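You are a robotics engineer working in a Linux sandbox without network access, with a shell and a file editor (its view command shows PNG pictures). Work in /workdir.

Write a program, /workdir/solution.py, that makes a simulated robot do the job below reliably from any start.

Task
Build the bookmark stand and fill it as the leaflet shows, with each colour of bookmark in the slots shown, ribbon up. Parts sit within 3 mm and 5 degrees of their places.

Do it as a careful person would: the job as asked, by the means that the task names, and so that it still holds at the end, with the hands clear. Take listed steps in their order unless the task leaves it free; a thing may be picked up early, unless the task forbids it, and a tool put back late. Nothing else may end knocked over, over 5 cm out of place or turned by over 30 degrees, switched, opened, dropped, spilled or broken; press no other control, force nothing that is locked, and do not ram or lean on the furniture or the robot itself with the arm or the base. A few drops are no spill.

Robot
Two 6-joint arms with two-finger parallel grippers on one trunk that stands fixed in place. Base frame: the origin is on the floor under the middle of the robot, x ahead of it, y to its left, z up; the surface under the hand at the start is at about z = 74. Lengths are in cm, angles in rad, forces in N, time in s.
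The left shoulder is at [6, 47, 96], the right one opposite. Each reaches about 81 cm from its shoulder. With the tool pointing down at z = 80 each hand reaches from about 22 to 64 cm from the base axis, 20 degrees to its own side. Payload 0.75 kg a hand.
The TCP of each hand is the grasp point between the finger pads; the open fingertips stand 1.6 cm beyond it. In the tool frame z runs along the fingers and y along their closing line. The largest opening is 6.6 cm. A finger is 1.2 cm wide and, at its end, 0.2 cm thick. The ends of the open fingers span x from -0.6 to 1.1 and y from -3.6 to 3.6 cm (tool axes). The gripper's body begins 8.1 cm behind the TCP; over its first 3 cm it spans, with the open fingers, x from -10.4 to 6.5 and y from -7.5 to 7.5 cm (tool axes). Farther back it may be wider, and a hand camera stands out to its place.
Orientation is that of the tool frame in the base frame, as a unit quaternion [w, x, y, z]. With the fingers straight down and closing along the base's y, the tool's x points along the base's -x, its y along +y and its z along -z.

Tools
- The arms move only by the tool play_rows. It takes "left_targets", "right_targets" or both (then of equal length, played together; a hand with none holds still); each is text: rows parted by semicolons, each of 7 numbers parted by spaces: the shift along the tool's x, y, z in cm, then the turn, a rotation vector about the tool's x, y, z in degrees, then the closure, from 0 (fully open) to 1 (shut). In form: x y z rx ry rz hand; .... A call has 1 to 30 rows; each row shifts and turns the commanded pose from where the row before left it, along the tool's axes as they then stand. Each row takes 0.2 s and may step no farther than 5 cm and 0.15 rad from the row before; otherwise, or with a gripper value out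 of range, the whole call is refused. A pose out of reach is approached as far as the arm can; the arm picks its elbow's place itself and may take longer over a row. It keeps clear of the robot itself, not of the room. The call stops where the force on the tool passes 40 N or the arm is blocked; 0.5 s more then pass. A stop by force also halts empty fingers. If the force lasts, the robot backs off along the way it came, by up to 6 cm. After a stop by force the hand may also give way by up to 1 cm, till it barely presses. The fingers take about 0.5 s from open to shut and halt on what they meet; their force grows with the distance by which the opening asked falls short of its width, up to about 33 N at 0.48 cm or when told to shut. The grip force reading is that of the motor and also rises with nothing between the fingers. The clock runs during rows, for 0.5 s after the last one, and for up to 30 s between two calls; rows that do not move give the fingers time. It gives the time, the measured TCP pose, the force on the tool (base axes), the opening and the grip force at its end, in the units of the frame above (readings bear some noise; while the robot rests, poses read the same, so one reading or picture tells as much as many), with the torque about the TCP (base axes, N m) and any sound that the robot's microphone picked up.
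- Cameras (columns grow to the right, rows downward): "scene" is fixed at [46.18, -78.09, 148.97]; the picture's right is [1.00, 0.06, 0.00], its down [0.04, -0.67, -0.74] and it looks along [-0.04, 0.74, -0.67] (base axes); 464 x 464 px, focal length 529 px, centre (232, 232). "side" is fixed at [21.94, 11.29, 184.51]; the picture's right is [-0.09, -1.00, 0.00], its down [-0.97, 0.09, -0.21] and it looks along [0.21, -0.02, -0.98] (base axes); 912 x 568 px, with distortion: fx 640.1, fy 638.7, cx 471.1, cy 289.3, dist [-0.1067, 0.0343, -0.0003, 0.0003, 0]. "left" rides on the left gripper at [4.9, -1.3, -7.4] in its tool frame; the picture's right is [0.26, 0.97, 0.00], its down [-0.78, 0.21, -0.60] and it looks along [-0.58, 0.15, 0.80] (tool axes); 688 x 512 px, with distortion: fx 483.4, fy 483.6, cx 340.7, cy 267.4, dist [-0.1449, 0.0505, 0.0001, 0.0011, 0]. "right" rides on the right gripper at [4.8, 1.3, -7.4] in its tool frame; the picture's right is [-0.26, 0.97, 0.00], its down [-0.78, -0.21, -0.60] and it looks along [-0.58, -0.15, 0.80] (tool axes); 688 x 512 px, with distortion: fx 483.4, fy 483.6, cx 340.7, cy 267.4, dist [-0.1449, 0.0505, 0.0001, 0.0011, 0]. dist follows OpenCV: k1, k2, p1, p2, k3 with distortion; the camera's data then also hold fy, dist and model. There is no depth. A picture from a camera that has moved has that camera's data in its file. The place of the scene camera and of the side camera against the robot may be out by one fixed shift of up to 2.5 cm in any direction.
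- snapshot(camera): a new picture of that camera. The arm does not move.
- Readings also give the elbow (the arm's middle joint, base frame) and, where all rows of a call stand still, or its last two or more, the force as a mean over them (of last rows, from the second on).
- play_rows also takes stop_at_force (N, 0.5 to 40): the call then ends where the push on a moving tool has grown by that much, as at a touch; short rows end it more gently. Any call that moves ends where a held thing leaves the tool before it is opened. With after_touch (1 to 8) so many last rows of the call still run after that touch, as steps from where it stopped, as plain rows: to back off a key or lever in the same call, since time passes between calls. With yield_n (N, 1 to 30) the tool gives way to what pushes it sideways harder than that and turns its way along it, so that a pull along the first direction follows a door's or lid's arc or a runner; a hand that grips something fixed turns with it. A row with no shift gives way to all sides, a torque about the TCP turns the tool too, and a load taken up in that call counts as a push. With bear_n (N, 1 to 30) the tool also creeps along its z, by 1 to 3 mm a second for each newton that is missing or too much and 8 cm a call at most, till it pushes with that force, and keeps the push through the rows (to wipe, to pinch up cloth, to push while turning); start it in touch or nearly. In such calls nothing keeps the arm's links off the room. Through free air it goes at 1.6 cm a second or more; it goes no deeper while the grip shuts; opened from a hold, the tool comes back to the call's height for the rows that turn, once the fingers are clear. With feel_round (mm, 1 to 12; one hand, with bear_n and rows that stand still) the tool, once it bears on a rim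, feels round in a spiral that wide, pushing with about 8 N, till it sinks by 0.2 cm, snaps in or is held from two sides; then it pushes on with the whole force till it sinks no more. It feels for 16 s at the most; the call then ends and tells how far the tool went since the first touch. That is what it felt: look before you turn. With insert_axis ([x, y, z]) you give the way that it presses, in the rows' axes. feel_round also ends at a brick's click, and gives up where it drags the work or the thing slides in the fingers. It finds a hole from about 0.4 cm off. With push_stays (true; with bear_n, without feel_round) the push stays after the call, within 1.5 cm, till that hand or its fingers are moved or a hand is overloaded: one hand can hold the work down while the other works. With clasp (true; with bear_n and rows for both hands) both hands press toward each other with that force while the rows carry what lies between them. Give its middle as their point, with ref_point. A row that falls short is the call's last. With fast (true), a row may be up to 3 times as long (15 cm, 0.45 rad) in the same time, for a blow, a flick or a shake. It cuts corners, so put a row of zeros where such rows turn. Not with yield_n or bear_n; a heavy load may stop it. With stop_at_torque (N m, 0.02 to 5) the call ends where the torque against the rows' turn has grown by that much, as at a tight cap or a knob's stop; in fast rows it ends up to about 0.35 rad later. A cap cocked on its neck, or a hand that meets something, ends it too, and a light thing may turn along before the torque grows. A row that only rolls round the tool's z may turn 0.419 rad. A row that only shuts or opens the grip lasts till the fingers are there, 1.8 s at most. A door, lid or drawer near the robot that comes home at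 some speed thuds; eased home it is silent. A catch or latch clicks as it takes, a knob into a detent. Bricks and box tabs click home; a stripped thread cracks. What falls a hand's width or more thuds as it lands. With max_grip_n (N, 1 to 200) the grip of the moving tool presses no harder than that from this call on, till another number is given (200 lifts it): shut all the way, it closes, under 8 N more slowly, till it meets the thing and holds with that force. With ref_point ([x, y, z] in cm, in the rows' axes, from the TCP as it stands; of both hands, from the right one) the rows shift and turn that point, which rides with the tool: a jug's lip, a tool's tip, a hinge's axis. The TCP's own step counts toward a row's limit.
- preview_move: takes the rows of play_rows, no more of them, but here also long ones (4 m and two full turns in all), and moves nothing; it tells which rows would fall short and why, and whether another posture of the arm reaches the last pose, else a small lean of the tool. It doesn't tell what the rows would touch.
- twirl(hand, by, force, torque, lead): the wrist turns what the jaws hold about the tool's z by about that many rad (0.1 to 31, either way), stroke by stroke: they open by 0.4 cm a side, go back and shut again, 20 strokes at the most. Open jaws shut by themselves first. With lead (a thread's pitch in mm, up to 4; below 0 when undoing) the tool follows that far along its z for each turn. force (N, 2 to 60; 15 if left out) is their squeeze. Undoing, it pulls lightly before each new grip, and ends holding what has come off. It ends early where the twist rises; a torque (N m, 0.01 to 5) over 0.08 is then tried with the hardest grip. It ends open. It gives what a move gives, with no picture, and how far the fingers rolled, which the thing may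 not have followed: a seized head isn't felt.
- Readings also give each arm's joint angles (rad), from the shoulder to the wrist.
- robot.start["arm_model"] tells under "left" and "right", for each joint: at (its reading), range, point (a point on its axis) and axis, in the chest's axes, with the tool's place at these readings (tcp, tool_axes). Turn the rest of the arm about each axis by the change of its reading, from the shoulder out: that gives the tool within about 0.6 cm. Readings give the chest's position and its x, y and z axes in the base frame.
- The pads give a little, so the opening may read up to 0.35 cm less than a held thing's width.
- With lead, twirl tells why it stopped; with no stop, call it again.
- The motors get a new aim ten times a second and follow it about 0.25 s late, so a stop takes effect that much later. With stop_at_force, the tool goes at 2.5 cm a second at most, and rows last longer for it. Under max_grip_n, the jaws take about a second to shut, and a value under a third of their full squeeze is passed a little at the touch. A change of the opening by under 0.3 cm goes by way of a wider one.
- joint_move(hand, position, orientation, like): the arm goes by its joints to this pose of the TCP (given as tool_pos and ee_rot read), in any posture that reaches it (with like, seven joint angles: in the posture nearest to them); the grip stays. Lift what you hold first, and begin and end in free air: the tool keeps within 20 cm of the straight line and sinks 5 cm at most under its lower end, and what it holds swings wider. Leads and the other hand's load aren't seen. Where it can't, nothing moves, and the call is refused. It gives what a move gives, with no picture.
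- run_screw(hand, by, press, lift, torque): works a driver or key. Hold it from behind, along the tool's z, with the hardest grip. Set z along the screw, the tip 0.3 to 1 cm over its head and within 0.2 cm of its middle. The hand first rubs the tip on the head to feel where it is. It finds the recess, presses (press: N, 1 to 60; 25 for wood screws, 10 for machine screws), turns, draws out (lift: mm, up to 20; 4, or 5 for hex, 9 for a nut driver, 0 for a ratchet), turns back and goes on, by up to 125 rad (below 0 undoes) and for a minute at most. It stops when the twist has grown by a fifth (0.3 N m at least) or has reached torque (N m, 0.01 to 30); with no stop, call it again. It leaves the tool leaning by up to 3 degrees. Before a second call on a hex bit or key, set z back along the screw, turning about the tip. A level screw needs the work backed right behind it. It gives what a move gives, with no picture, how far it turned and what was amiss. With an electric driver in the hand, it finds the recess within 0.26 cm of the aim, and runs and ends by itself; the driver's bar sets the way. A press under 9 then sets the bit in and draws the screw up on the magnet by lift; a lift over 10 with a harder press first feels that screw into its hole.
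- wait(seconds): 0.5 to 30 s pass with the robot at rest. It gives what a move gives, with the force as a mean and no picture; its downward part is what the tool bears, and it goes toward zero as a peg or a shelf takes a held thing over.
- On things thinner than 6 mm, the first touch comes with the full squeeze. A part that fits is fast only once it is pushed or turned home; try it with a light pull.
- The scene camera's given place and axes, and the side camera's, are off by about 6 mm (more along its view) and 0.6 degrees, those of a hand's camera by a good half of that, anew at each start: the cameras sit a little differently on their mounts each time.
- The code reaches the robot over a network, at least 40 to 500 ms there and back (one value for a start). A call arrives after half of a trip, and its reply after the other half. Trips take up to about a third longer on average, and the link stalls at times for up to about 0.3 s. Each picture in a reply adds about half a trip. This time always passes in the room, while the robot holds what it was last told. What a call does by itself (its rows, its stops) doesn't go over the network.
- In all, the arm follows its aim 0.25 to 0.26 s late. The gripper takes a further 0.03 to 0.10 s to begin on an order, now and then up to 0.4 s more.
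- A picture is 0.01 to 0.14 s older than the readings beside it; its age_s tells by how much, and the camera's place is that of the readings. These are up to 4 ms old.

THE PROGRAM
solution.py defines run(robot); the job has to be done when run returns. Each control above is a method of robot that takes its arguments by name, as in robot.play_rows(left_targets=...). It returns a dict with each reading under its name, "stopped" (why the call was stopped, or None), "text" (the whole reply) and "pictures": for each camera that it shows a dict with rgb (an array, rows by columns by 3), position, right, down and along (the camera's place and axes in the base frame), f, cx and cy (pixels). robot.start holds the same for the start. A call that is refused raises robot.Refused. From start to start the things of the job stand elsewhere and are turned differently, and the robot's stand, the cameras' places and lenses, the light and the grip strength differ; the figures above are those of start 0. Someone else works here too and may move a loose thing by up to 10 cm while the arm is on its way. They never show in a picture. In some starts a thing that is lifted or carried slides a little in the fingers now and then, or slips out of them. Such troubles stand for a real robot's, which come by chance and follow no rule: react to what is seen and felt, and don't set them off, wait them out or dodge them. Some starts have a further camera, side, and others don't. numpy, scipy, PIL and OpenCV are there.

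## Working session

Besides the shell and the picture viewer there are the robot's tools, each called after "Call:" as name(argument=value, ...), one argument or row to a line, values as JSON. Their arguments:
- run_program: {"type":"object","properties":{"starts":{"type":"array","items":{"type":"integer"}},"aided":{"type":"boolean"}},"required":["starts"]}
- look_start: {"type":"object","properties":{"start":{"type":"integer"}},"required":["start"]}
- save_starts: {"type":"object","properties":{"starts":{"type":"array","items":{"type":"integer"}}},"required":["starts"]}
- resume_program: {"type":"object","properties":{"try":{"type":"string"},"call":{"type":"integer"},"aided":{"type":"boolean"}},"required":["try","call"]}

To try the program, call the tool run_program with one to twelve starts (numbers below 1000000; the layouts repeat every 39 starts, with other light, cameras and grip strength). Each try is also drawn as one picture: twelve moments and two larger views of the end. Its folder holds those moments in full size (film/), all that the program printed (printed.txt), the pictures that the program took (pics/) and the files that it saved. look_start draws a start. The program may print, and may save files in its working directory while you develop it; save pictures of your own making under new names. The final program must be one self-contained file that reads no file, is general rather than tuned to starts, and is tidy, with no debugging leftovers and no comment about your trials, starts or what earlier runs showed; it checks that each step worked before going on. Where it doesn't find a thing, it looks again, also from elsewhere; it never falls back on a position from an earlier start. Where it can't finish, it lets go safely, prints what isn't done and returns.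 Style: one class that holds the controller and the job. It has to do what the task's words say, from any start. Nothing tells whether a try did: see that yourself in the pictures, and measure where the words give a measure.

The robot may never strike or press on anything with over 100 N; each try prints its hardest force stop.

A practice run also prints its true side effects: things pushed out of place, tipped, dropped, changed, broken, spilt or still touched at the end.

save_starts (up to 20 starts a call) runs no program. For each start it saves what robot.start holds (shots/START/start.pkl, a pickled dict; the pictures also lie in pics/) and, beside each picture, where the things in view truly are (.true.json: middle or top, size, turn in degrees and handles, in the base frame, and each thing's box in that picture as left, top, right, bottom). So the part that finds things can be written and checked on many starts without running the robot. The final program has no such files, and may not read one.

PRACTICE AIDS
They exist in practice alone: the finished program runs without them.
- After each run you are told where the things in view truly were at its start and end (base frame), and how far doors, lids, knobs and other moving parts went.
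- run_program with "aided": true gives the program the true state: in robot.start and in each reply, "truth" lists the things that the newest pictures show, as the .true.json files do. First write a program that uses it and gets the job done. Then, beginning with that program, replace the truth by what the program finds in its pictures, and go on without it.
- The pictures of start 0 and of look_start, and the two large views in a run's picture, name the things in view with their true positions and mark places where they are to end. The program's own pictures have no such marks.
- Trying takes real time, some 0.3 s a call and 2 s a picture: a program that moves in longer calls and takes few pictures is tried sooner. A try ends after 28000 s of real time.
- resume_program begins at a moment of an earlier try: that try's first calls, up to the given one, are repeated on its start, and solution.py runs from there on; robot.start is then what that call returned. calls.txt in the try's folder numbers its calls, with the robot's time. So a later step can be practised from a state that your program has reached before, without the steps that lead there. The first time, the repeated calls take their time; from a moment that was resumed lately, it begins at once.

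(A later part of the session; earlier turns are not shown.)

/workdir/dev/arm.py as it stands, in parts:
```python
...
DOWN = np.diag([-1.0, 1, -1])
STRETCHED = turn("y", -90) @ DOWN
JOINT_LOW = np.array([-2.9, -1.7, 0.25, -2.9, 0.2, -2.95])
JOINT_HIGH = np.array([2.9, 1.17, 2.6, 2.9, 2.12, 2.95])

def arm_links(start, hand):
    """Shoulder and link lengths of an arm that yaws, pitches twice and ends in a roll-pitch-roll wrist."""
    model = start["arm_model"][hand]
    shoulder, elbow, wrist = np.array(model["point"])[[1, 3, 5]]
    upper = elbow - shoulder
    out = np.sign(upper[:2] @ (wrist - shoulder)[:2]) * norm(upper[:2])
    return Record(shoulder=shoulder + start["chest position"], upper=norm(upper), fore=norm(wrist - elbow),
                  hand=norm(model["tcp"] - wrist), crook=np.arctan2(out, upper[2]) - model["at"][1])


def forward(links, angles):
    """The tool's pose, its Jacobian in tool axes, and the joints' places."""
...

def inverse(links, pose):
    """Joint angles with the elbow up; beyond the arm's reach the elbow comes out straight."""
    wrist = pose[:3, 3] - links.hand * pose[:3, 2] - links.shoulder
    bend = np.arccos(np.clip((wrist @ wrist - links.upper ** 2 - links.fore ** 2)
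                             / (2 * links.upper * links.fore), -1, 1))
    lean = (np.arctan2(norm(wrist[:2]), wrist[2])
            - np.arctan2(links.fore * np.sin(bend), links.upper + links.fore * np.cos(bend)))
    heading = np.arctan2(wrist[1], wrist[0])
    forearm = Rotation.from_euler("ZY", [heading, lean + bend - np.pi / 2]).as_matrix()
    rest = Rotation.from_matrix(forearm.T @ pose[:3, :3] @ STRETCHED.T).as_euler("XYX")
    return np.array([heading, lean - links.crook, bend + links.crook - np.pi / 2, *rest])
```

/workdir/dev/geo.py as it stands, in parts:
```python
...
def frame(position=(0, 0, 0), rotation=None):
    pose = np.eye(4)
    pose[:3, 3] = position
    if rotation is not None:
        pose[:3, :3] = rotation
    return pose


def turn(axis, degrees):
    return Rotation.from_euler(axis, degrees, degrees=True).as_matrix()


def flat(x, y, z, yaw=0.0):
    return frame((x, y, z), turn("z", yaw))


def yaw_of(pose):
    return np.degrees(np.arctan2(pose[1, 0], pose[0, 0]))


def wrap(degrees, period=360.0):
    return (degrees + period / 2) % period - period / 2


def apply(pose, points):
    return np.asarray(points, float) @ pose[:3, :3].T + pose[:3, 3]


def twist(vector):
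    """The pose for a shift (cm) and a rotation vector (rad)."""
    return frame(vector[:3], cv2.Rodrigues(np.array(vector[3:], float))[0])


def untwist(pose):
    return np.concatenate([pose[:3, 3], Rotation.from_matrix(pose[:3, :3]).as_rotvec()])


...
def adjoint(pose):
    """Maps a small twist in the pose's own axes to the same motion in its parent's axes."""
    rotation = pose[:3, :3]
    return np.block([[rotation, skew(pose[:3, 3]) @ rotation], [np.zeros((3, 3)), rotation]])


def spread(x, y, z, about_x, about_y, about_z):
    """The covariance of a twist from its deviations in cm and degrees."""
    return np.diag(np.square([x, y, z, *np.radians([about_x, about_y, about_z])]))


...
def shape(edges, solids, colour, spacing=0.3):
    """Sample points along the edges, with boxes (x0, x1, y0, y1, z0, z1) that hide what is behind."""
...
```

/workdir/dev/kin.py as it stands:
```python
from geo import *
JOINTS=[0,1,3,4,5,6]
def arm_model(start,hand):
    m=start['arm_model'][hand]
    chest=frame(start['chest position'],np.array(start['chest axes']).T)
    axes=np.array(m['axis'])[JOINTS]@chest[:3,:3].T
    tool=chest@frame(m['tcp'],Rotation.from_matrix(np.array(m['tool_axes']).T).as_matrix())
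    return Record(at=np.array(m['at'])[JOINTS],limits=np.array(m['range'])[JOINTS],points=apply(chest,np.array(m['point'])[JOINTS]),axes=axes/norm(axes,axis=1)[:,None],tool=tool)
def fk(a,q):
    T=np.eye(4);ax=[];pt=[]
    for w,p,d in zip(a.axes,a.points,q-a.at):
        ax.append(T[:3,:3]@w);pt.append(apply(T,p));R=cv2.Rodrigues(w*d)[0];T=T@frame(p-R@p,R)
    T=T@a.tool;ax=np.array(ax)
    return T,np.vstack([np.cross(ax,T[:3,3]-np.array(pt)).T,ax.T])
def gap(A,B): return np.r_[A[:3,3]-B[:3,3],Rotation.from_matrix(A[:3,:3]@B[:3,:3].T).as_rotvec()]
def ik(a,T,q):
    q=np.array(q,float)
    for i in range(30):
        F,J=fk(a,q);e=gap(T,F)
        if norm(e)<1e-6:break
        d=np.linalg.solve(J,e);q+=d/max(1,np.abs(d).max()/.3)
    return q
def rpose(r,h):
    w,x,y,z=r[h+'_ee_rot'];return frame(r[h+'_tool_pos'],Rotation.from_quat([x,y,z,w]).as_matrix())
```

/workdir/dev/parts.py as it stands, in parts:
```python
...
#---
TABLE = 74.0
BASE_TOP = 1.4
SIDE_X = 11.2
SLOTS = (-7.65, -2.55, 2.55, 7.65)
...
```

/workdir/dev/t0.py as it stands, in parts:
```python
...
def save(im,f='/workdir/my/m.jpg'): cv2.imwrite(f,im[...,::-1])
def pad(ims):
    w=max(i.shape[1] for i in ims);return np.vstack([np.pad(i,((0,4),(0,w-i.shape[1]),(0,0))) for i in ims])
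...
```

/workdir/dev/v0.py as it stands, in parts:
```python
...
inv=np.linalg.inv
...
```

View /workdir/my/m.jpg

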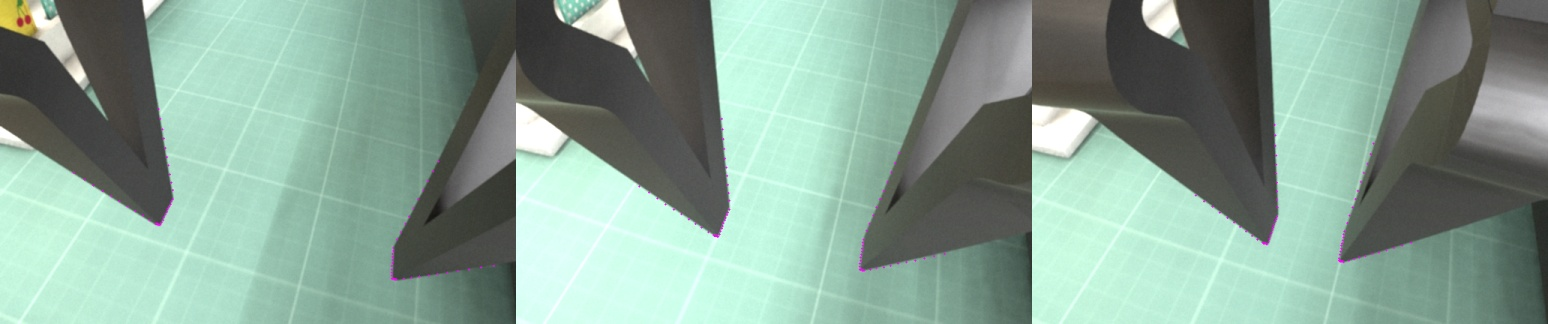

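```bash
cd /workdir/dev
python3 - <<'E'
s=open('arm.py').read()
s=s[:s.index('def inverse')]+'''def inverse(links, poses):
    """Joint angles (elbow up) for one pose or many; beyond reach the elbow comes out straight."""
    wrist = poses[..., :3, 3] - links.hand * poses[..., :3, 2] - links.shoulder
    bend = np.arccos(np.clip(((wrist ** 2).sum(-1) - links.upper ** 2 - links.fore ** 2)
                             / (2 * links.upper * links.fore), -1, 1))
    lean = (np.arctan2(norm(wrist[..., :2], axis=-1), wrist[..., 2])
            - np.arctan2(links.fore * np.sin(bend), links.upper + links.fore * np.cos(bend)))
    heading = np.arctan2(wrist[..., 1], wrist[..., 0])
    forearm = Rotation.from_euler("ZY", np.stack([heading, lean + bend - np.pi / 2], -1)).inv().as_matrix()
    rest = forearm @ poses[..., :3, :3] @ STRETCHED.T
    return np.stack([heading, lean - links.crook, bend + links.crook - np.pi / 2,
                     np.arctan2(rest[..., 1, 0], -rest[..., 2, 0]), np.arccos(np.clip(rest[..., 0, 0], -1, 1)),
                     np.arctan2(rest[..., 0, 1], rest[..., 0, 2])], -1)


def joint_margin(links, poses):
    angles = inverse(links, poses)
    return np.minimum(angles - JOINT_LOW, JOINT_HIGH - angles).min(-1)


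def joint_play(links, angles):
    """How far each motor's aim must lead its joint: against the arm's weight, and against friction."""
    pose, _, points = forward(links, angles)
    ahead = np.array([np.cos(angles[0]), np.sin(angles[0]), 0])
    elbow, wrist, hand = (np.array([points[2], points[3], apply(pose, (0, 0, -11))]) - links.shoulder) @ ahead
    on_shoulder, on_elbow = elbow + wrist / 2 + hand, wrist / 2 + hand - 1.5 * elbow
    sag = np.array([0, -0.22 * on_shoulder, -0.2 * on_elbow, 0, 0, 0])
    friction = np.array([4.5, max(4, 0.13 * on_shoulder), 8, 2, 2, 4.5])
    return sag / 1000, friction / 1000


def facing(yaw, tilt=0.0, lean=0.0):
    """Fingers down with the camera looking along yaw, then tipped forward and sideways."""
    return turn("z", yaw) @ turn("x", lean) @ turn("y", -tilt) @ DOWN


def between(links, first, last, parts):
    """Poses on the straight way between two, turning the way round that the wrist allows."""
    ends = []
    for pose in (first, last):
        axis = np.cross((0, 0, -1), pose[:3, 2])
        tip = axis / max(norm(axis), 1e-9) * np.arccos(np.clip(-pose[2, 2], -1, 1))
        yaw = yaw_of(Rotation.from_rotvec(-tip).as_matrix() @ pose[:3, :3] @ DOWN)
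        angles = np.degrees(inverse(links, pose))
        ends.append([*pose[:3, 3], *tip, angles[0] - angles[5] + wrap(yaw - angles[0] + angles[5])])
    mixed = np.array(ends[0]) + np.outer(parts, np.subtract(ends[1], ends[0]))
    poses = np.tile(np.eye(4), (len(mixed), 1, 1))
    poses[:, :3, 3] = mixed[:, :3]
    poses[:, :3, :3] = Rotation.from_rotvec(mixed[:, 3:6]).as_matrix() @ turn("z", mixed[:, 6:]) @ DOWN
    return poses


def separation(first, last):
    """A length for the way between two poses, a turn counted at the length of the hand."""
    step = untwist(inv(first) @ last)
    return np.hypot(norm(step[:3]), 20 * norm(step[3:]))


def hand_balls(hand, opening):
    """Balls (x, y, z, radius) that cover a gripper, in its tool frame; the first four are the fingertips."""
    finger = [(0.3, 0.25, 1.05, 0.55), (0.2, 0.55, -0.4, 0.95), (0.2, 1.0, -2.5, 1.6), (0.6, 1.3, -5.5, 2.6)]
    side = 1 if hand == "right" else -1
    return np.array([(x, sign * (opening / 2 + y), z, radius) for x, y, z, radius in finger for sign in (-1, 1)]
                    + [(0, y, -9.6, 2.5) for y in (-6, -3, 0, 3, 6)]
                    + [(5.5, 1.4 * side, -8.2, 1.5), (3.5, side, -10, 1.5), (0, 0, -13, 3.5), (0, 0, -17, 3.5),
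                       (-8.8, 0, -13.2, 3.6), (-4.5, 0, -14, 2.2)])


def arm_balls(links, poses, carried):
    """Centres (pose, ball, xyz) and radii of balls that cover an arm and what its tool carries."""
    angles = inverse(links, poses)
    heading, lean = angles[:, 0], angles[:, 1] + links.crook
    elbow = links.shoulder + links.upper * np.stack(
        [np.cos(heading) * np.sin(lean), np.sin(heading) * np.sin(lean), np.cos(lean)], 1)
    wrist = poses[:, :3, 3] - links.hand * poses[:, :3, 2]
    forearm = wrist[:, None] + np.linspace(0, 1, 6)[:, None] * (elbow - wrist)[:, None]
    tool = carried[:, :3] @ poses[:, :3, :3].transpose(0, 2, 1) + poses[:, None, :3, 3]
    return np.concatenate([tool, forearm], 1), np.append(carried[:, 3], [5.0] * 6)
'''
s=s.replace('[-2.9, -1.7, 0.25, -2.9, 0.2, -2.95]','[-2.9, -1.7, -1.25, -2.0, 0.2, -2.95]').replace('[2.9, 1.17, 2.6, 2.9, 2.12, 2.95]','[2.9, 1.19, 1.1, 2.0, 2.15, 2.95]')
open('arm.py','w').write(s)
s=open('parts.py').read()
s+='''

def finger_corners(opening, side):
    """The last 3 cm of a finger in the tool frame: four corners at its end, four farther up."""
    corners = np.array([(-0.21, 0, 1.6), (0.81, 0, 1.6), (0.81, 0.16, 1.6), (-0.21, 0.16, 1.6),
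                        (-1.15, 0.25, -1.4), (1.45, 0.25, -1.4), (1.45, 1.38, -1.4), (-1.15, 1.38, -1.4)])
    return (corners + (0, opening / 2, 0)) * (1, side, 1)


def fingers_shape():
    """The outline of the open fingers as the hand's own camera sees it."""
    edges = []
    for side in (-1, 1):
        corners = finger_corners(WIDEST, side)
        inward, x, z = np.array([0.0, -side, 0]), np.array([1.0, 0, 0]), np.array([0.0, 0, 1])
        edges += [(corners[0], corners[1], inward, z, True), (corners[0], corners[4], inward, -x, True),
                  (corners[2], corners[6], x, -inward, True)]
    return shape(edges, [], "grey", 0.05)
'''
s=s.replace('TABLE = 74.0','TABLE = 74.0\nWIDEST = 6.6\nFINGERTIP = np.array([0.3, 0, 1.6])')
open('parts.py','w').write(s)
E
cat > vis.py <<'E'
from parts import *
#---
# ---------------------------------------------------------------- pictures

# Each material is a stretch in (log red/green, log blue/green), from pale to deep, and a width.
MAT = np.array([-0.223, -0.154], np.float32)
COLOURS = {
    "mat": ((-0.27, -0.15), (-0.19, -0.15), 0.05),
    "white": ((-0.07, -0.13), (0.05, -0.09), 0.06),
    "grey": ((-0.1, -0.13), (0.05, -0.07), 0.12),
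    "pine": ((-0.01, -0.25), (0.2, -0.48), 0.075),
    "ply": ((0.08, -0.3), (0.26, -0.6), 0.075),
    "orange": ((0.29, -0.35), (0.55, -0.7), 0.07),
    "rose": ((0.16, -0.06), (0.4, -0.03), 0.07),
    "sky": ((-0.06, 0.02), (-0.14, 0.16), 0.06),
    "green": ((-0.25, -0.15), (-0.52, -0.18), 0.06),
    "pink": ((0.17, -0.05), (0.62, 0.13), 0.08),
    "yellow": ((0.08, -0.7), (0.13, -1.5), 0.11),
    "blue": ((-0.18, 0.07), (-0.44, 0.32), 0.08),
}


def likeness(chroma, colour):
    """From 0 to 1, how well chroma values fit a colour, or any of several parted by spaces."""
    best = 0
    for name in colour.split():
        pale, deep, width = (np.float32(value) for value in COLOURS[name])
        run, offset = deep - pale, chroma - pale
        offset = offset - np.clip(offset @ run / (run @ run), 0, 1)[..., None] * run
        best = np.maximum(best, np.exp(-0.5 * (offset[..., 0] ** 2 + offset[..., 1] ** 2) / width ** 2))
    return best


def camera_pose(picture):
    axes = np.array([picture["right"], picture["down"], picture["along"]]).T
    return frame(picture["position"], Rotation.from_matrix(axes).as_matrix())


def develop(picture, cast):
    """Shading, chroma and the robot's dark parts; the mat's known colour gives the colour cast."""
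    rgb = picture["rgb"].astype(np.float32)
    soft = cv2.GaussianBlur(rgb, (0, 0), 1.2)
    logs = np.log(soft + 2)
    chroma = logs[..., ::2] - logs[..., 1:2]
    lit = (soft[::4, ::4, 1] > 75) & (soft[::4, ::4, 1] < 245)
    some, greens = chroma[::4, ::4][lit], soft[::4, ::4, 1][lit]
    middle, light = (MAT, 140.0) if cast is None else (MAT + cast.tint, cast.light)
    for radius in (0.13, 0.09, 0.05) if cast is None else (0.06, 0.04):
        near = norm(some - middle, axis=1) < radius
        if near.sum() > 1500:
            middle, light = np.median(some[near], 0), np.median(greens[near])
    chroma = chroma - (middle - MAT)
    dark = (soft[..., 1] < 0.58 * light) & (norm(chroma - np.float32([-0.02, -0.1]), axis=2) < 0.15)
    dark = cv2.morphologyEx(dark.astype(np.uint8), cv2.MORPH_CLOSE, np.ones((5, 5)))
    _, labels, stats, _ = cv2.connectedComponentsWithStats(cv2.morphologyEx(dark, cv2.MORPH_OPEN, np.ones((9, 9))))
    covered = ((stats[:, 4] > 5000)[labels] & (labels > 0)).astype(np.uint8)
    return Record(shade=cv2.GaussianBlur(16 * np.sqrt(rgb), (0, 0), 0.8), chroma=np.ascontiguousarray(chroma),
                  covered=covered, cast=Record(tint=middle - MAT, light=light),
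                  focal=np.array([picture["f"], picture.get("fy", picture["f"])]),
                  centre=np.array([picture["cx"], picture["cy"]]), size=np.array(rgb.shape[1::-1]),
                  distortion=picture.get("dist", np.zeros(5)))


def project(view, points):
    """Pixels of points given in the camera's axes; those well out of its view go far off the picture."""
    depth = np.maximum(points[..., 2], 1e-3)
    x, y = np.clip(points[..., 0] / depth, -2, 2), np.clip(points[..., 1] / depth, -2, 2)
    k1, k2, p1, p2 = view.distortion[:4]
    r2 = x * x + y * y
    gain = 1 + k1 * r2 + k2 * r2 * r2 + 2 * p1 * y + 2 * p2 * x
    return np.stack([x * gain + p2 * r2, y * gain + p1 * r2], -1) * view.focal + view.centre


def in_picture(view, pixels, border=3):
    return ((pixels > border) & (pixels < view.size - 1 - border)).all(-1)


def pick(image, pixels):
    index = np.clip(np.rint(pixels).astype(int), 0, np.array(image.shape[1::-1]) - 1)
    return image[index[..., 1], index[..., 0]]


def hidden(points, scene):
    """Which points lie behind a solid of the scene, a list of shapes and poses in the camera's axes."""
    behind = np.zeros(len(points), bool)
    for body, pose in scene:
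        if not len(body.low):
            continue
        eye, rays = inv(pose)[:3, 3], points @ pose[:3, :3] + 1e-9
        index = np.arange(len(points))
        for low, high in ((body.low.min(0)[None], body.high.max(0)[None]), (body.low + 0.02, body.high - 0.02)):
            a, b = (low - eye) / rays[index, None], (high - eye) / rays[index, None]
            enter, leave = np.minimum(a, b).max(2), np.maximum(a, b).min(2)
            index = index[((enter < leave) & (enter < 1) & (leave > 0)).any(1)]
        behind[index] = True
    return behind


def visible_edges(view, body, pose, scene):
    """The edge samples of a shape that the camera sees, with the normal in the picture pointing off its face."""
    sight = inv(pose)[:3, 3] - body.points
    sight /= norm(sight, axis=1)[:, None]
    first, second = (sight * body.first).sum(1), (sight * body.second).sum(1)
    points = apply(pose, body.points)
    pixels = project(view, points)
    index = np.flatnonzero((np.where(body.convex, np.maximum(first, second), np.minimum(first, second)) > 0.02)
                           & (np.abs((sight * body.along).sum(1)) < 0.995)
                           & in_picture(view, pixels) & (pick(view.covered, pixels) == 0))
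    index = index[~hidden(points[index], scene)]
    points, pixels = points[index], pixels[index]
    slope = np.stack([project(view, points + 1e-3 * axis) - pixels for axis in np.eye(3)], 2) * 1e3
    along = np.einsum("nij,nj->ni", slope, body.along[index] @ pose[:3, :3].T)
    length = norm(along, axis=1)
    normal = along[:, ::-1] * (-1, 1) / length[:, None]
    gradient = np.einsum("nij,ni->nj", slope, normal)
    off_face = np.where((first > second)[index, None], body.second[index], body.first[index]) @ pose[:3, :3].T
    sign = np.where((gradient * off_face).sum(1) < 0, -1, 1)[:, None]
    return Record(points=points, pixels=pixels, normal=normal * sign, gradient=gradient * sign,
                  outline=np.minimum(first, second)[index] < 0.02,
                  weight=body.weight[index] * np.minimum(1, length / 15))


def edge_profiles(view, edges, colour, reach):
    """Across each edge sample: the contrast, how much it looks like an edge, and how the colours fit."""
    steps = np.arange(-reach - 3, reach + 4)[None, :, None]
    line = edges.pixels[:, None] + steps * edges.normal[:, None]
    along = (edges.normal[:, ::-1] * (-1, 1))[:, None]

    def read(image, shift=0):
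        return cv2.remap(image, (line + shift * along).astype(np.float32), None, cv2.INTER_LINEAR,
                         borderMode=cv2.BORDER_REPLICATE)

    before, after = read(view.shade, -1.5), read(view.shade, 1.5)
    mean = (before + read(view.shade) + after) / 3
    contrast = norm(mean[:, 4:-2] - mean[:, 2:-4], axis=2) / 2
    clean = np.maximum(contrast - 0.4 * norm(before - after, axis=2)[:, 3:-3], 0)
    strength = 0.7 * clean ** 2 / (clean ** 2 + 4) + 0.3 * clean / (clean + 12)
    strength[(pick(view.covered, line) > 0)[:, 3:-3] | ~in_picture(view, line)[:, 3:-3]] = 0.15
    like = likeness(read(view.chroma), colour)
    inner, outer = np.maximum(like[:, :-6], like[:, 1:-5]), like[:, 6:]
    return contrast, strength, strength * (0.3 + 0.7 * inner) * (1 - 0.4 * outer * edges.outline[:, None]), inner


def scatter_search(appeal, weight, slopes, doubt, offset, rng):
    """The twist within the doubt that puts most edge samples on edges, by ever narrower random draws."""
    reach = appeal.shape[1] // 2
    some = rng.permutation(len(appeal))[:350]
    appeal, slopes = appeal[some].astype(np.float32), slopes[some]
    weight = weight[some] * min(weight.sum(), 80) / weight[some].sum()
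    rows, firmness = np.arange(len(some)) * appeal.shape[1], inv(doubt)
    best, cloud = -offset[None], 1.5 * doubt
    for blur in reach / 9 * 0.7 ** np.arange(7):
        draws = best[rng.integers(len(best), size=1000)] + rng.normal(size=(1000, 6)) @ np.linalg.cholesky(cloud).T
        draws[:len(best)] = best
        columns = np.clip(draws @ slopes.T + reach + 0.5, 0, 2 * reach).astype(np.int32)
        score = cv2.GaussianBlur(appeal, (0, 1), max(blur, 0.6)).ravel()[rows + columns] @ weight
        score -= 0.25 * (((draws + offset) @ firmness) * (draws + offset)).sum(1)
        best = draws[np.argsort(-score)[:30]]
        cloud = 0.6 * np.cov(best.T) + 0.04 * cloud
    return best[0]


def fit_edges(view, members, pose, doubt, scene, rng):
    """Fits a rigid group of shapes, expected at a pose in the camera's axes, to the picture's edges."""
    offset, fit = np.zeros(6), None
    for stage in range(5):
        placed = [(body, pose @ twist(offset) @ local) for body, local in members]
        groups = [(body, visible_edges(view, body, where, scene + placed)) for body, where in placed]
        groups = [(body, edges) for body, edges in groups if len(edges.points)]
        if sum(edges.weight.sum() for _, edges in groups) < 6:
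            return None
        points, gradient, weight = (np.concatenate([getattr(edges, key) for _, edges in groups])
                                    for key in ("points", "gradient", "weight"))
        slopes = np.hstack([gradient, np.cross(points, gradient)]) @ adjoint(pose @ twist(offset))
        blur = np.percentile(np.sqrt(((slopes @ doubt) * slopes).sum(1)), 90)
        wide = stage == 0 and blur > 1.2 or stage == 1 and blur > 8
        reach = int(np.clip(3.5 * blur, 6, 14 if stage else 100)) if wide else 3
        contrast, strength, appeal, inner = (np.concatenate(part) for part in zip(
            *(edge_profiles(view, edges, body.colour, reach) for body, edges in groups)))
        if wide:
            narrowed = doubt if stage == 0 else inv(inv(doubt) + slopes.T @ slopes / (6 * len(slopes)))
            step = scatter_search(appeal, weight, slopes, narrowed, 0 * offset, rng)
            offset = untwist(twist(offset) @ twist(step))
            continue
        peaks = (contrast[:, 1:-1] >= contrast[:, 2:]) & (contrast[:, 1:-1] > contrast[:, :-2])
        rows = np.arange(len(peaks))
        at = 1 + np.argmax(peaks * appeal[:, 1:-1] * np.exp(-np.arange(1 - reach, reach) ** 2 / 8), 1)
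        found = peaks[rows, at - 1]
        low, top, high = (contrast[rows, at + k] for k in (-1, 0, 1))
        miss = np.where(found, at - reach + 0.5 * (low - high) / np.minimum(low - 2 * top + high, -1e-6), 0)
        step = np.zeros(6)
        for width in (1.5, 1.0, 0.8, 0.8):
            trust = weight * found * appeal[rows, at] / (1 + ((miss - slopes @ step) / width) ** 2) ** 2
            information = (slopes.T * trust) @ slopes
            step = np.linalg.solve(information + inv(doubt), (slopes.T * trust) @ miss - inv(doubt) @ offset)
        offset = untwist(twist(offset) @ twist(step))
        on_edge = found & (strength[rows, at] > 0.3) & (np.abs(miss - slopes @ step) < 1.1)
        settled = fit is not None or np.abs(slopes @ step).max() < 0.7
        fit = Record(pose=pose @ twist(offset), information=information, amount=weight.sum(),
                     edges=np.average(on_edge, weights=weight), colour=np.average(inner[:, reach], weights=weight),
                     surprise=np.sqrt(offset @ inv(doubt) @ offset))
        if settled:
            break
    return fit


def surface_points(body, count, rng):
    """Random points on the faces of a shape's boxes, the underside left out."""
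    size = body.high - body.low
    area = (size.prod(1)[:, None] / size * (2, 2, 1)).ravel()
    box, axis = np.divmod(rng.choice(len(area), count, p=area / area.sum()), 3)
    where = rng.uniform(0.04, 0.96, (count, 3))
    where[np.arange(count), axis] = np.where(axis == 2, 1, rng.integers(2, size=count))
    return body.low[box] + where * size[box]


def search_colours(views, members, rest, allowed, rng, count=3):
    """The likeliest places on the table of a group of shapes that rests in a given attitude, by colour alone."""
    patches = [(body.colour, apply(rest @ local, surface_points(body, 90 // len(members) + 12, rng)))
               for body, local in members]
    corners = apply(rest, members[0][0].points)
    low, high = corners.min(0), corners.max(0)
    ring = rng.uniform(-1, 1, (40, 2))
    ring[np.arange(40), np.arange(40) % 2] = np.where(np.arange(40) % 4 < 2, 1, -1)
    ring = np.c_[(low + high)[:2] / 2 + ring * ((high - low)[:2] / 2 + 2), np.full(40, low[2] + 0.5)]
    layers = []
    for view in views:
        chroma, free = view.chroma[::2, ::2], (view.covered | view.known)[::2, ::2] == 0
        like = {colour: likeness(chroma, colour) for colour in {"mat"} | {colour for colour, _ in patches}}
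        for colour, points in patches:
            layers.append((view, (like[colour] - 0.7 * like["mat"] - 0.25) * free / len(patches), points))
        layers.append((view, -like[patches[0][0]] * free, ring))

    def score(spots):
        total = np.zeros(len(spots))
        rotations = turn("z", spots[:, 2:]).transpose(0, 2, 1)
        for view, image, points in layers:
            pixels = project(view, apply(inv(view.pose), points @ rotations + (spots * (1, 1, 0))[:, None]))
            total += (pick(image, pixels / 2) * in_picture(view, pixels)).mean(1)
        return np.where(allowed(spots), total, -np.inf)

    spots = rng.uniform((15, -65, -180), (80, 65, 180), (40000, 3))
    spots = spots[allowed(spots)]
    lure = np.full(len(spots), 1e-6)
    for view, image, points in layers:
        pixels = project(view, apply(inv(view.pose), spots * (1, 1, 0) + (0, 0, points[:, 2].mean())))
        lure += np.maximum(pick(image, pixels / 2), 0) * in_picture(view, pixels)
    spots = spots[rng.choice(len(spots), 2000, p=lure / lure.sum())]
    spots[:, 2] += rng.normal(0, 30, len(spots))
    marks = score(spots)
    found = []
    for _ in range(count):
        best = spots[np.argmax(marks)]
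        for step in (3, 2, 1.2, 0.6, 0.3):
            draws = np.vstack([best, best + step * rng.normal(size=(120, 3)) * (1, 1, 3)])
            scores = score(draws)
            best = draws[np.argmax(scores)]
        found.append((scores.max(), flat(best[0], best[1], 0, best[2]) @ rest))
        for spot in (best, spots[np.argmax(marks)]):
            marks[(norm(spots[:, :2] - spot[:2], axis=1) < 3) & (np.abs(wrap(spots[:, 2] - spot[2])) < 25)] = -np.inf
    return sorted(found, key=lambda item: -item[0])
E
cat > core.py <<'E'
from vis import *
from arm import *
#---
# ---------------------------------------------------------------- the robot and its job

HANDS = ("left", "right")
OTHER = {"left": "right", "right": "left"}
SLOP = spread(0.08, 0.08, 0.08, 0.2, 0.2, 0.2)
JITTER = spread(0.012, 0.012, 0.012, 0.08, 0.08, 0.08)


class Trouble(Exception):
    """A step did not work."""


class BookmarkStand:
    """Controls both arms, keeps one joint estimate of arms, cameras and parts, and does the job."""

    def __init__(self, robot):
        self.robot = robot
        self.reading = robot.start
        self.rng = np.random.default_rng(0)
        self.nodes, self.doubt = {}, np.zeros((0, 0))
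        self.arms = {}
        for hand in HANDS:
            links, tool = arm_links(robot.start, hand), self.read_tool(hand)
            picture = robot.start["pictures"].get(hand) or robot.snapshot(camera=hand)["pictures"][hand]
            self.arms[hand] = Record(links=links, angles=inverse(links, tool), offsets=np.zeros(6), command=tool,
                                     opening=WIDEST, learnt=np.zeros((2, 6)), mount=inv(tool) @ camera_pose(picture),
                                     view=develop(picture, None))
            self.add(hand + " shoulder", None, frame(links.shoulder), spread(0.4, 0.4, 0.3, 0.15, 0.15, 0.1))
            self.add(hand + " joints", hand + " shoulder", np.eye(4), np.diag(np.radians([1.2, 0.6, 0.8, 3, 2, 1]) ** 2))
            self.add(hand + " flange", hand + " joints", np.eye(4), spread(0.15, 0.1, 0.15, 0.3, 0.3, 0.3))
            self.add(hand, hand + " flange", np.eye(4), SLOP)
            self.add(hand + " camera", hand, self.arms[hand].mount, spread(0.3, 0.3, 0.5, 0.3, 0.3, 0.4))
            self.pose_joints(hand)
            self.absorb(self.sensitivity(hand), np.diag([4.0, 4, 4, 0, 0, 0]), JITTER)

    # ------------------------------------------------------------ the estimate

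    def add(self, name, parent, pose, doubt, body=None):
        """Enters a frame with its pose on its parent, or starts its estimate anew."""
        if name not in self.nodes:
            self.nodes[name] = Record(block=slice(len(self.doubt), len(self.doubt) + 6), gain=np.eye(6), shape=None)
            self.doubt = np.pad(self.doubt, (0, 6))
        node = self.nodes[name]
        node.parent, node.pose, node.shape, node.lost = parent, pose, body or node.shape, False
        self.doubt[node.block] = self.doubt[:, node.block] = 0
        self.doubt[node.block, node.block] = doubt

    def where(self, name):
        if name is None:
            return np.eye(4)
        return self.where(self.nodes[name].parent) @ self.nodes[name].pose

    def relative(self, name, origin):
        return inv(self.where(origin)) @ self.where(name)

    def sensitivity(self, name, origin=None):
        """How errors of the whole estimate move a frame against another, in its own axes."""
        if name is None:
            return np.zeros((6, len(self.doubt)))
        node = self.nodes[name]
        rows = adjoint(inv(node.pose)) @ self.sensitivity(node.parent)
        rows[:, node.block] += node.gain
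        return rows if origin is None else rows - adjoint(self.relative(origin, name)) @ self.sensitivity(origin)

    def doubt_of(self, name, origin=None):
        rows = self.sensitivity(name, origin)
        return rows @ self.doubt @ rows.T

    def loosen(self, name, doubt):
        block = self.nodes[name].block
        self.doubt[block, block] += doubt

    def attach(self, name, parent, doubt):
        """Lets a thing ride on another frame from where it is now."""
        node = self.nodes[name]
        change = np.eye(len(self.doubt))
        change[node.block] = self.sensitivity(name, parent)
        node.pose, node.parent = self.relative(name, parent), parent
        self.doubt = change @ self.doubt @ change.T
        self.loosen(name, doubt)

    def pose_joints(self, hand):
        arm, node = self.arms[hand], self.nodes[hand + " joints"]
        tool, node.gain, _ = forward(arm.links, arm.angles + arm.offsets)
        node.pose = frame(-arm.links.shoulder) @ tool

    def set_angles(self, hand, tool):
        """Takes in a read pose; the part of the arm's error that depends on posture fades with the way gone."""
        arm, node = self.arms[hand], self.nodes[hand]
        kept = np.exp(-separation(forward(arm.links, arm.angles)[0], tool) / 40)
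        arm.angles = inverse(arm.links, tool)
        node.pose = twist(kept * untwist(node.pose))
        self.doubt[node.block] *= kept
        self.doubt[:, node.block] *= kept
        self.loosen(hand, (1 - kept ** 2) * SLOP)
        self.pose_joints(hand)

    def absorb(self, rows, information, noise):
        cross = self.doubt @ rows.T
        self.doubt -= cross @ information @ inv(np.eye(6) + (rows @ cross + noise) @ information) @ cross.T
        self.doubt = (self.doubt + self.doubt.T) / 2

    def correct(self, name, origin, pose, information, noise):
        """Kalman update from the fitted pose of one frame on another."""
        rows, prior = self.sensitivity(name, origin), self.doubt_of(name, origin)
        expected = self.relative(name, origin)
        goal = expected @ twist(prior @ inv(prior + noise) @ untwist(inv(expected) @ pose))
        for _ in range(2):
            miss = untwist(inv(self.relative(name, origin)) @ goal)
            change = self.doubt @ rows.T @ np.linalg.solve(prior + 0.01 * noise, miss)
            for key, node in self.nodes.items():
                if key.endswith("joints"):
                    self.arms[key.split()[0]].offsets += change[node.block]
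                    self.pose_joints(key.split()[0])
                else:
                    node.pose = node.pose @ twist(change[node.block])
        self.absorb(self.sensitivity(name, origin), information, noise)

    def things(self):
        return [name for name, node in self.nodes.items() if node.shape and not node.lost]

    def family(self, name):
        """A thing and all that rides on it."""
        return [name] + [member for child in self.things() if self.nodes[child].parent == name
                         for member in self.family(child)]

    def held(self, hand):
        return next((name for name in self.things() if self.nodes[name].parent == hand), None)

    # ------------------------------------------------------------ seeing

    def snap(self, hand):
        """A new picture from a hand, with both grippers masked out."""
        arm = self.arms[hand]
        picture = self.robot.snapshot(camera=hand)["pictures"][hand]
        self.set_angles(hand, camera_pose(picture) @ inv(arm.mount))
        view = arm.view = develop(picture, arm.view.cast)
        view.camera, view.fits = hand + " camera", {}
        for owner in HANDS:
            for side in (-1, 1):
                corners = finger_corners(self.reading[owner + "_opening"], side)
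                corners = apply(self.relative(owner, view.camera), [*corners, *(1.7 * corners[4:] - 0.7 * corners[:4])])
                if (corners[:, 2] > 1).all():
                    cv2.fillConvexPoly(view.covered, cv2.convexHull(project(view, corners).astype(np.int32)), 1)
        view.covered = cv2.dilate(view.covered, np.ones((9, 9)))
        view.pose = self.where(view.camera)
        return view

    def scene(self, view, without=()):
        return [(self.nodes[name].shape, self.relative(name, view.camera))
                for name in self.things() if name not in without]

    def try_fit(self, view, name, slack=JITTER, together=False):
        names = self.family(name) if together else [name]
        members = [(self.nodes[member].shape, self.relative(member, name)) for member in names]
        fit = fit_edges(view, members, self.relative(name, view.camera), self.doubt_of(name, view.camera) + slack,
                        self.scene(view, names), self.rng)
        if fit:
            fit.good = fit.edges > (0.33 if together else 0.45) and fit.colour > 0.25 and fit.surprise < 7
        return fit

    def update(self, view, names=None):
        """Fits the things in a picture one by one, the best known and best seen first."""
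        scene, seen = self.scene(view), {}
        for name in names or self.things():
            pose = self.relative(name, view.camera)
            edges = visible_edges(view, self.nodes[name].shape, pose, scene)
            if edges.weight.sum() > 6:
                slopes = np.hstack([edges.gradient, np.cross(edges.points, edges.gradient)]) @ adjoint(pose)
                seen[name] = (edges.weight.sum(), slopes.T @ slopes / len(slopes))

        def blur(name):
            return np.sqrt((self.doubt_of(name, view.camera) * seen[name][1]).sum())

        def promise(name):
            return sum(seen[member][0] for member in self.family(name) if member in seen) / (3 + blur(name))

        while seen:
            name = max(seen, key=promise)
            if blur(name) > 4 and len(self.family(name)) > 1:
                rough = spread(0.1, 0.1, 0.1, 0.4, 0.4, 0.4)
                fit = self.try_fit(view, name, rough, together=True)
                if fit and fit.good and fit.amount > 2 * blur(name):
                    self.correct(name, view.camera, fit.pose, fit.information, rough)
            fit = self.try_fit(view, name) if seen[name][0] > min(1.5 * blur(name), 30) else None
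            if fit:
                view.fits[name] = fit
                if fit.good:
                    self.correct(name, view.camera, fit.pose, fit.information, JITTER)
            del seen[name]
        view.pose = self.where(view.camera)
        return view

    def calibrate_camera(self, hand, view):
        """Finds where the camera sits on its hand from the outline of the open fingers."""
        bare = Record(**{**vars(view), "covered": 0 * view.covered})
        fits = [fit_edges(bare, [(fingers_shape(), np.eye(4))], self.relative(hand, view.camera),
                          self.doubt_of(hand, view.camera) + JITTER, [], self.rng) for _ in range(4)]
        fit = max(filter(None, fits), key=lambda fit: fit.edges, default=None)
        if fit is None or fit.edges < 0.8:
            return False
        self.correct(hand, view.camera, fit.pose, fit.information / 4, JITTER)
        return True

    # ------------------------------------------------------------ moving

    def read_tool(self, hand):
        w, x, y, z = self.reading[hand + "_ee_rot"]
        return frame(self.reading[hand + "_tool_pos"], Rotation.from_quat([x, y, z, w]).as_matrix())

    def as_read(self, hand, poses):
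        """The joint angles that will be read when the tool truly is at these poses."""
        arm = self.arms[hand]
        ideal = frame(arm.links.shoulder) @ inv(self.where(hand + " shoulder")) @ poses
        return inverse(arm.links, ideal @ self.relative(hand + " joints", hand)) - arm.offsets

    def play(self, hand, commands, **options):
        """Sends commanded poses as rows; tells whether they all ran."""
        arm = self.arms[hand]
        rows = []
        for command in commands:
            step = untwist(inv(arm.command) @ command)
            count = int(max(norm(step[:3]) / 4.8, norm(step[3:]) / 0.145)) + 1
            for index in range(count):
                shift = twist(-step * index / count)[:3, :3] @ step[:3] / count
                rows.append([*shift, *np.degrees(step[3:] / count), 1 - arm.opening / WIDEST])
            arm.command = command
        for first in range(0, len(rows), 30):
            text = "; ".join(" ".join(f"{value:.4f}" for value in row) for row in rows[first:first + 30])
            self.reading = self.robot.play_rows(**{hand + "_targets": text}, **options)
            if self.reading["stopped"]:
                break
        tool = self.read_tool(hand)
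        self.set_angles(hand, tool)
        if self.reading["stopped"] or separation(tool, arm.command) > 6:
            arm.command = tool
            return False
        return True

    def follow(self, hand, poses, learn=True, hold=1, **options):
        """Runs through true tool poses, each joint's aim leading it by its sag and friction."""
        arm = self.arms[hand]
        turning = start = arm.angles
        spare = inverse(arm.links, arm.command) - start - joint_play(arm.links, start)[0]
        way, commands = np.zeros(6), []
        for angles in self.as_read(hand, np.array(poses)):
            moved = np.abs(angles - turning) > 6e-4
            way, turning = np.where(moved, np.sign(angles - turning), way), np.where(moved, angles, turning)
            sag, friction = joint_play(arm.links, angles)
            lead = np.where(way == 0, spare, way * friction + np.where(way > 0, *arm.learnt))
            commands.append(forward(arm.links, turning + sag + lead)[0])
        done = self.play(hand, commands + commands[-1:] * hold, **options)
        if done and learn:
            short = np.clip(turning - arm.angles, -0.015, 0.015) * np.abs(way)
            arm.learnt = np.clip(arm.learnt + short * (0.4 + 0.15 * np.array([way, -way])), -0.04, 0.04)
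        return done

    def move(self, hand, *goals, speed=3.0, **options):
        """Moves along straight legs at so many cm a row, easing in and out."""
        links, poses, here = self.arms[hand].links, [], self.where(hand)
        for goal in goals:
            trace = between(links, here, goal, np.linspace(0, 1, 5))
            length = sum(separation(a, b) for a, b in zip(trace, trace[1:]))
            count = int(1.3 * length / speed + 0.7 * np.sqrt(length)) + 1
            poses += list(between(links, here, goal, np.sin(np.pi / 2 * np.arange(1, count + 1) / count) ** 2))
            here = goal
        return self.follow(hand, poses, **options)

    def grip(self, hand, opening, **options):
        self.arms[hand].opening = opening
        self.play(hand, [self.arms[hand].command] * 2, **options)
        return self.reading[hand + "_opening"]
E
cat > a12.py <<'E'
from core import *
import pickle
from t0 import save
from kin import rpose
log,mv,L,tr=pickle.load(open('../runs/006_start57/log.pkl','rb'))
off={'left':(np.radians([1.29,-.15,-.08,-3.76,-1.73,.14]),[-.58,.27,0]),'right':(np.radians([-1.2,-.55,0,4.28,1.54,-.08]),[.5,-.47,-.2])}
def true(h,T): return frame(off[h][1])@forward(L[h],inverse(L[h],T)+off[h][0])[0]
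ims=[]
for x in [x for x in log if x['tag']=='body'][:2]:
    v=develop(x['p'],None);R=rpose(x['r'],'right');C=true('right',R)@inv(R)@camera_pose(x['p'])
    c,r=arm_balls(L['left'],true('left',rpose(x['r'],'left'))[None],hand_balls('left',6.6));c=apply(inv(C),c[0]);im=x['p']['rgb'].copy();im[v.covered>0,2]=120
    for u,q,z in zip(project(v,c),r,c[:,2]): cv2.circle(im,tuple(u.astype(int)),int(483*q/z),(255,0,255),1)
    ims.append(im[::-1,::-1][:420,:560])
save(np.hstack(ims))
E
python3 a12.py
```

```text
(no output)
```

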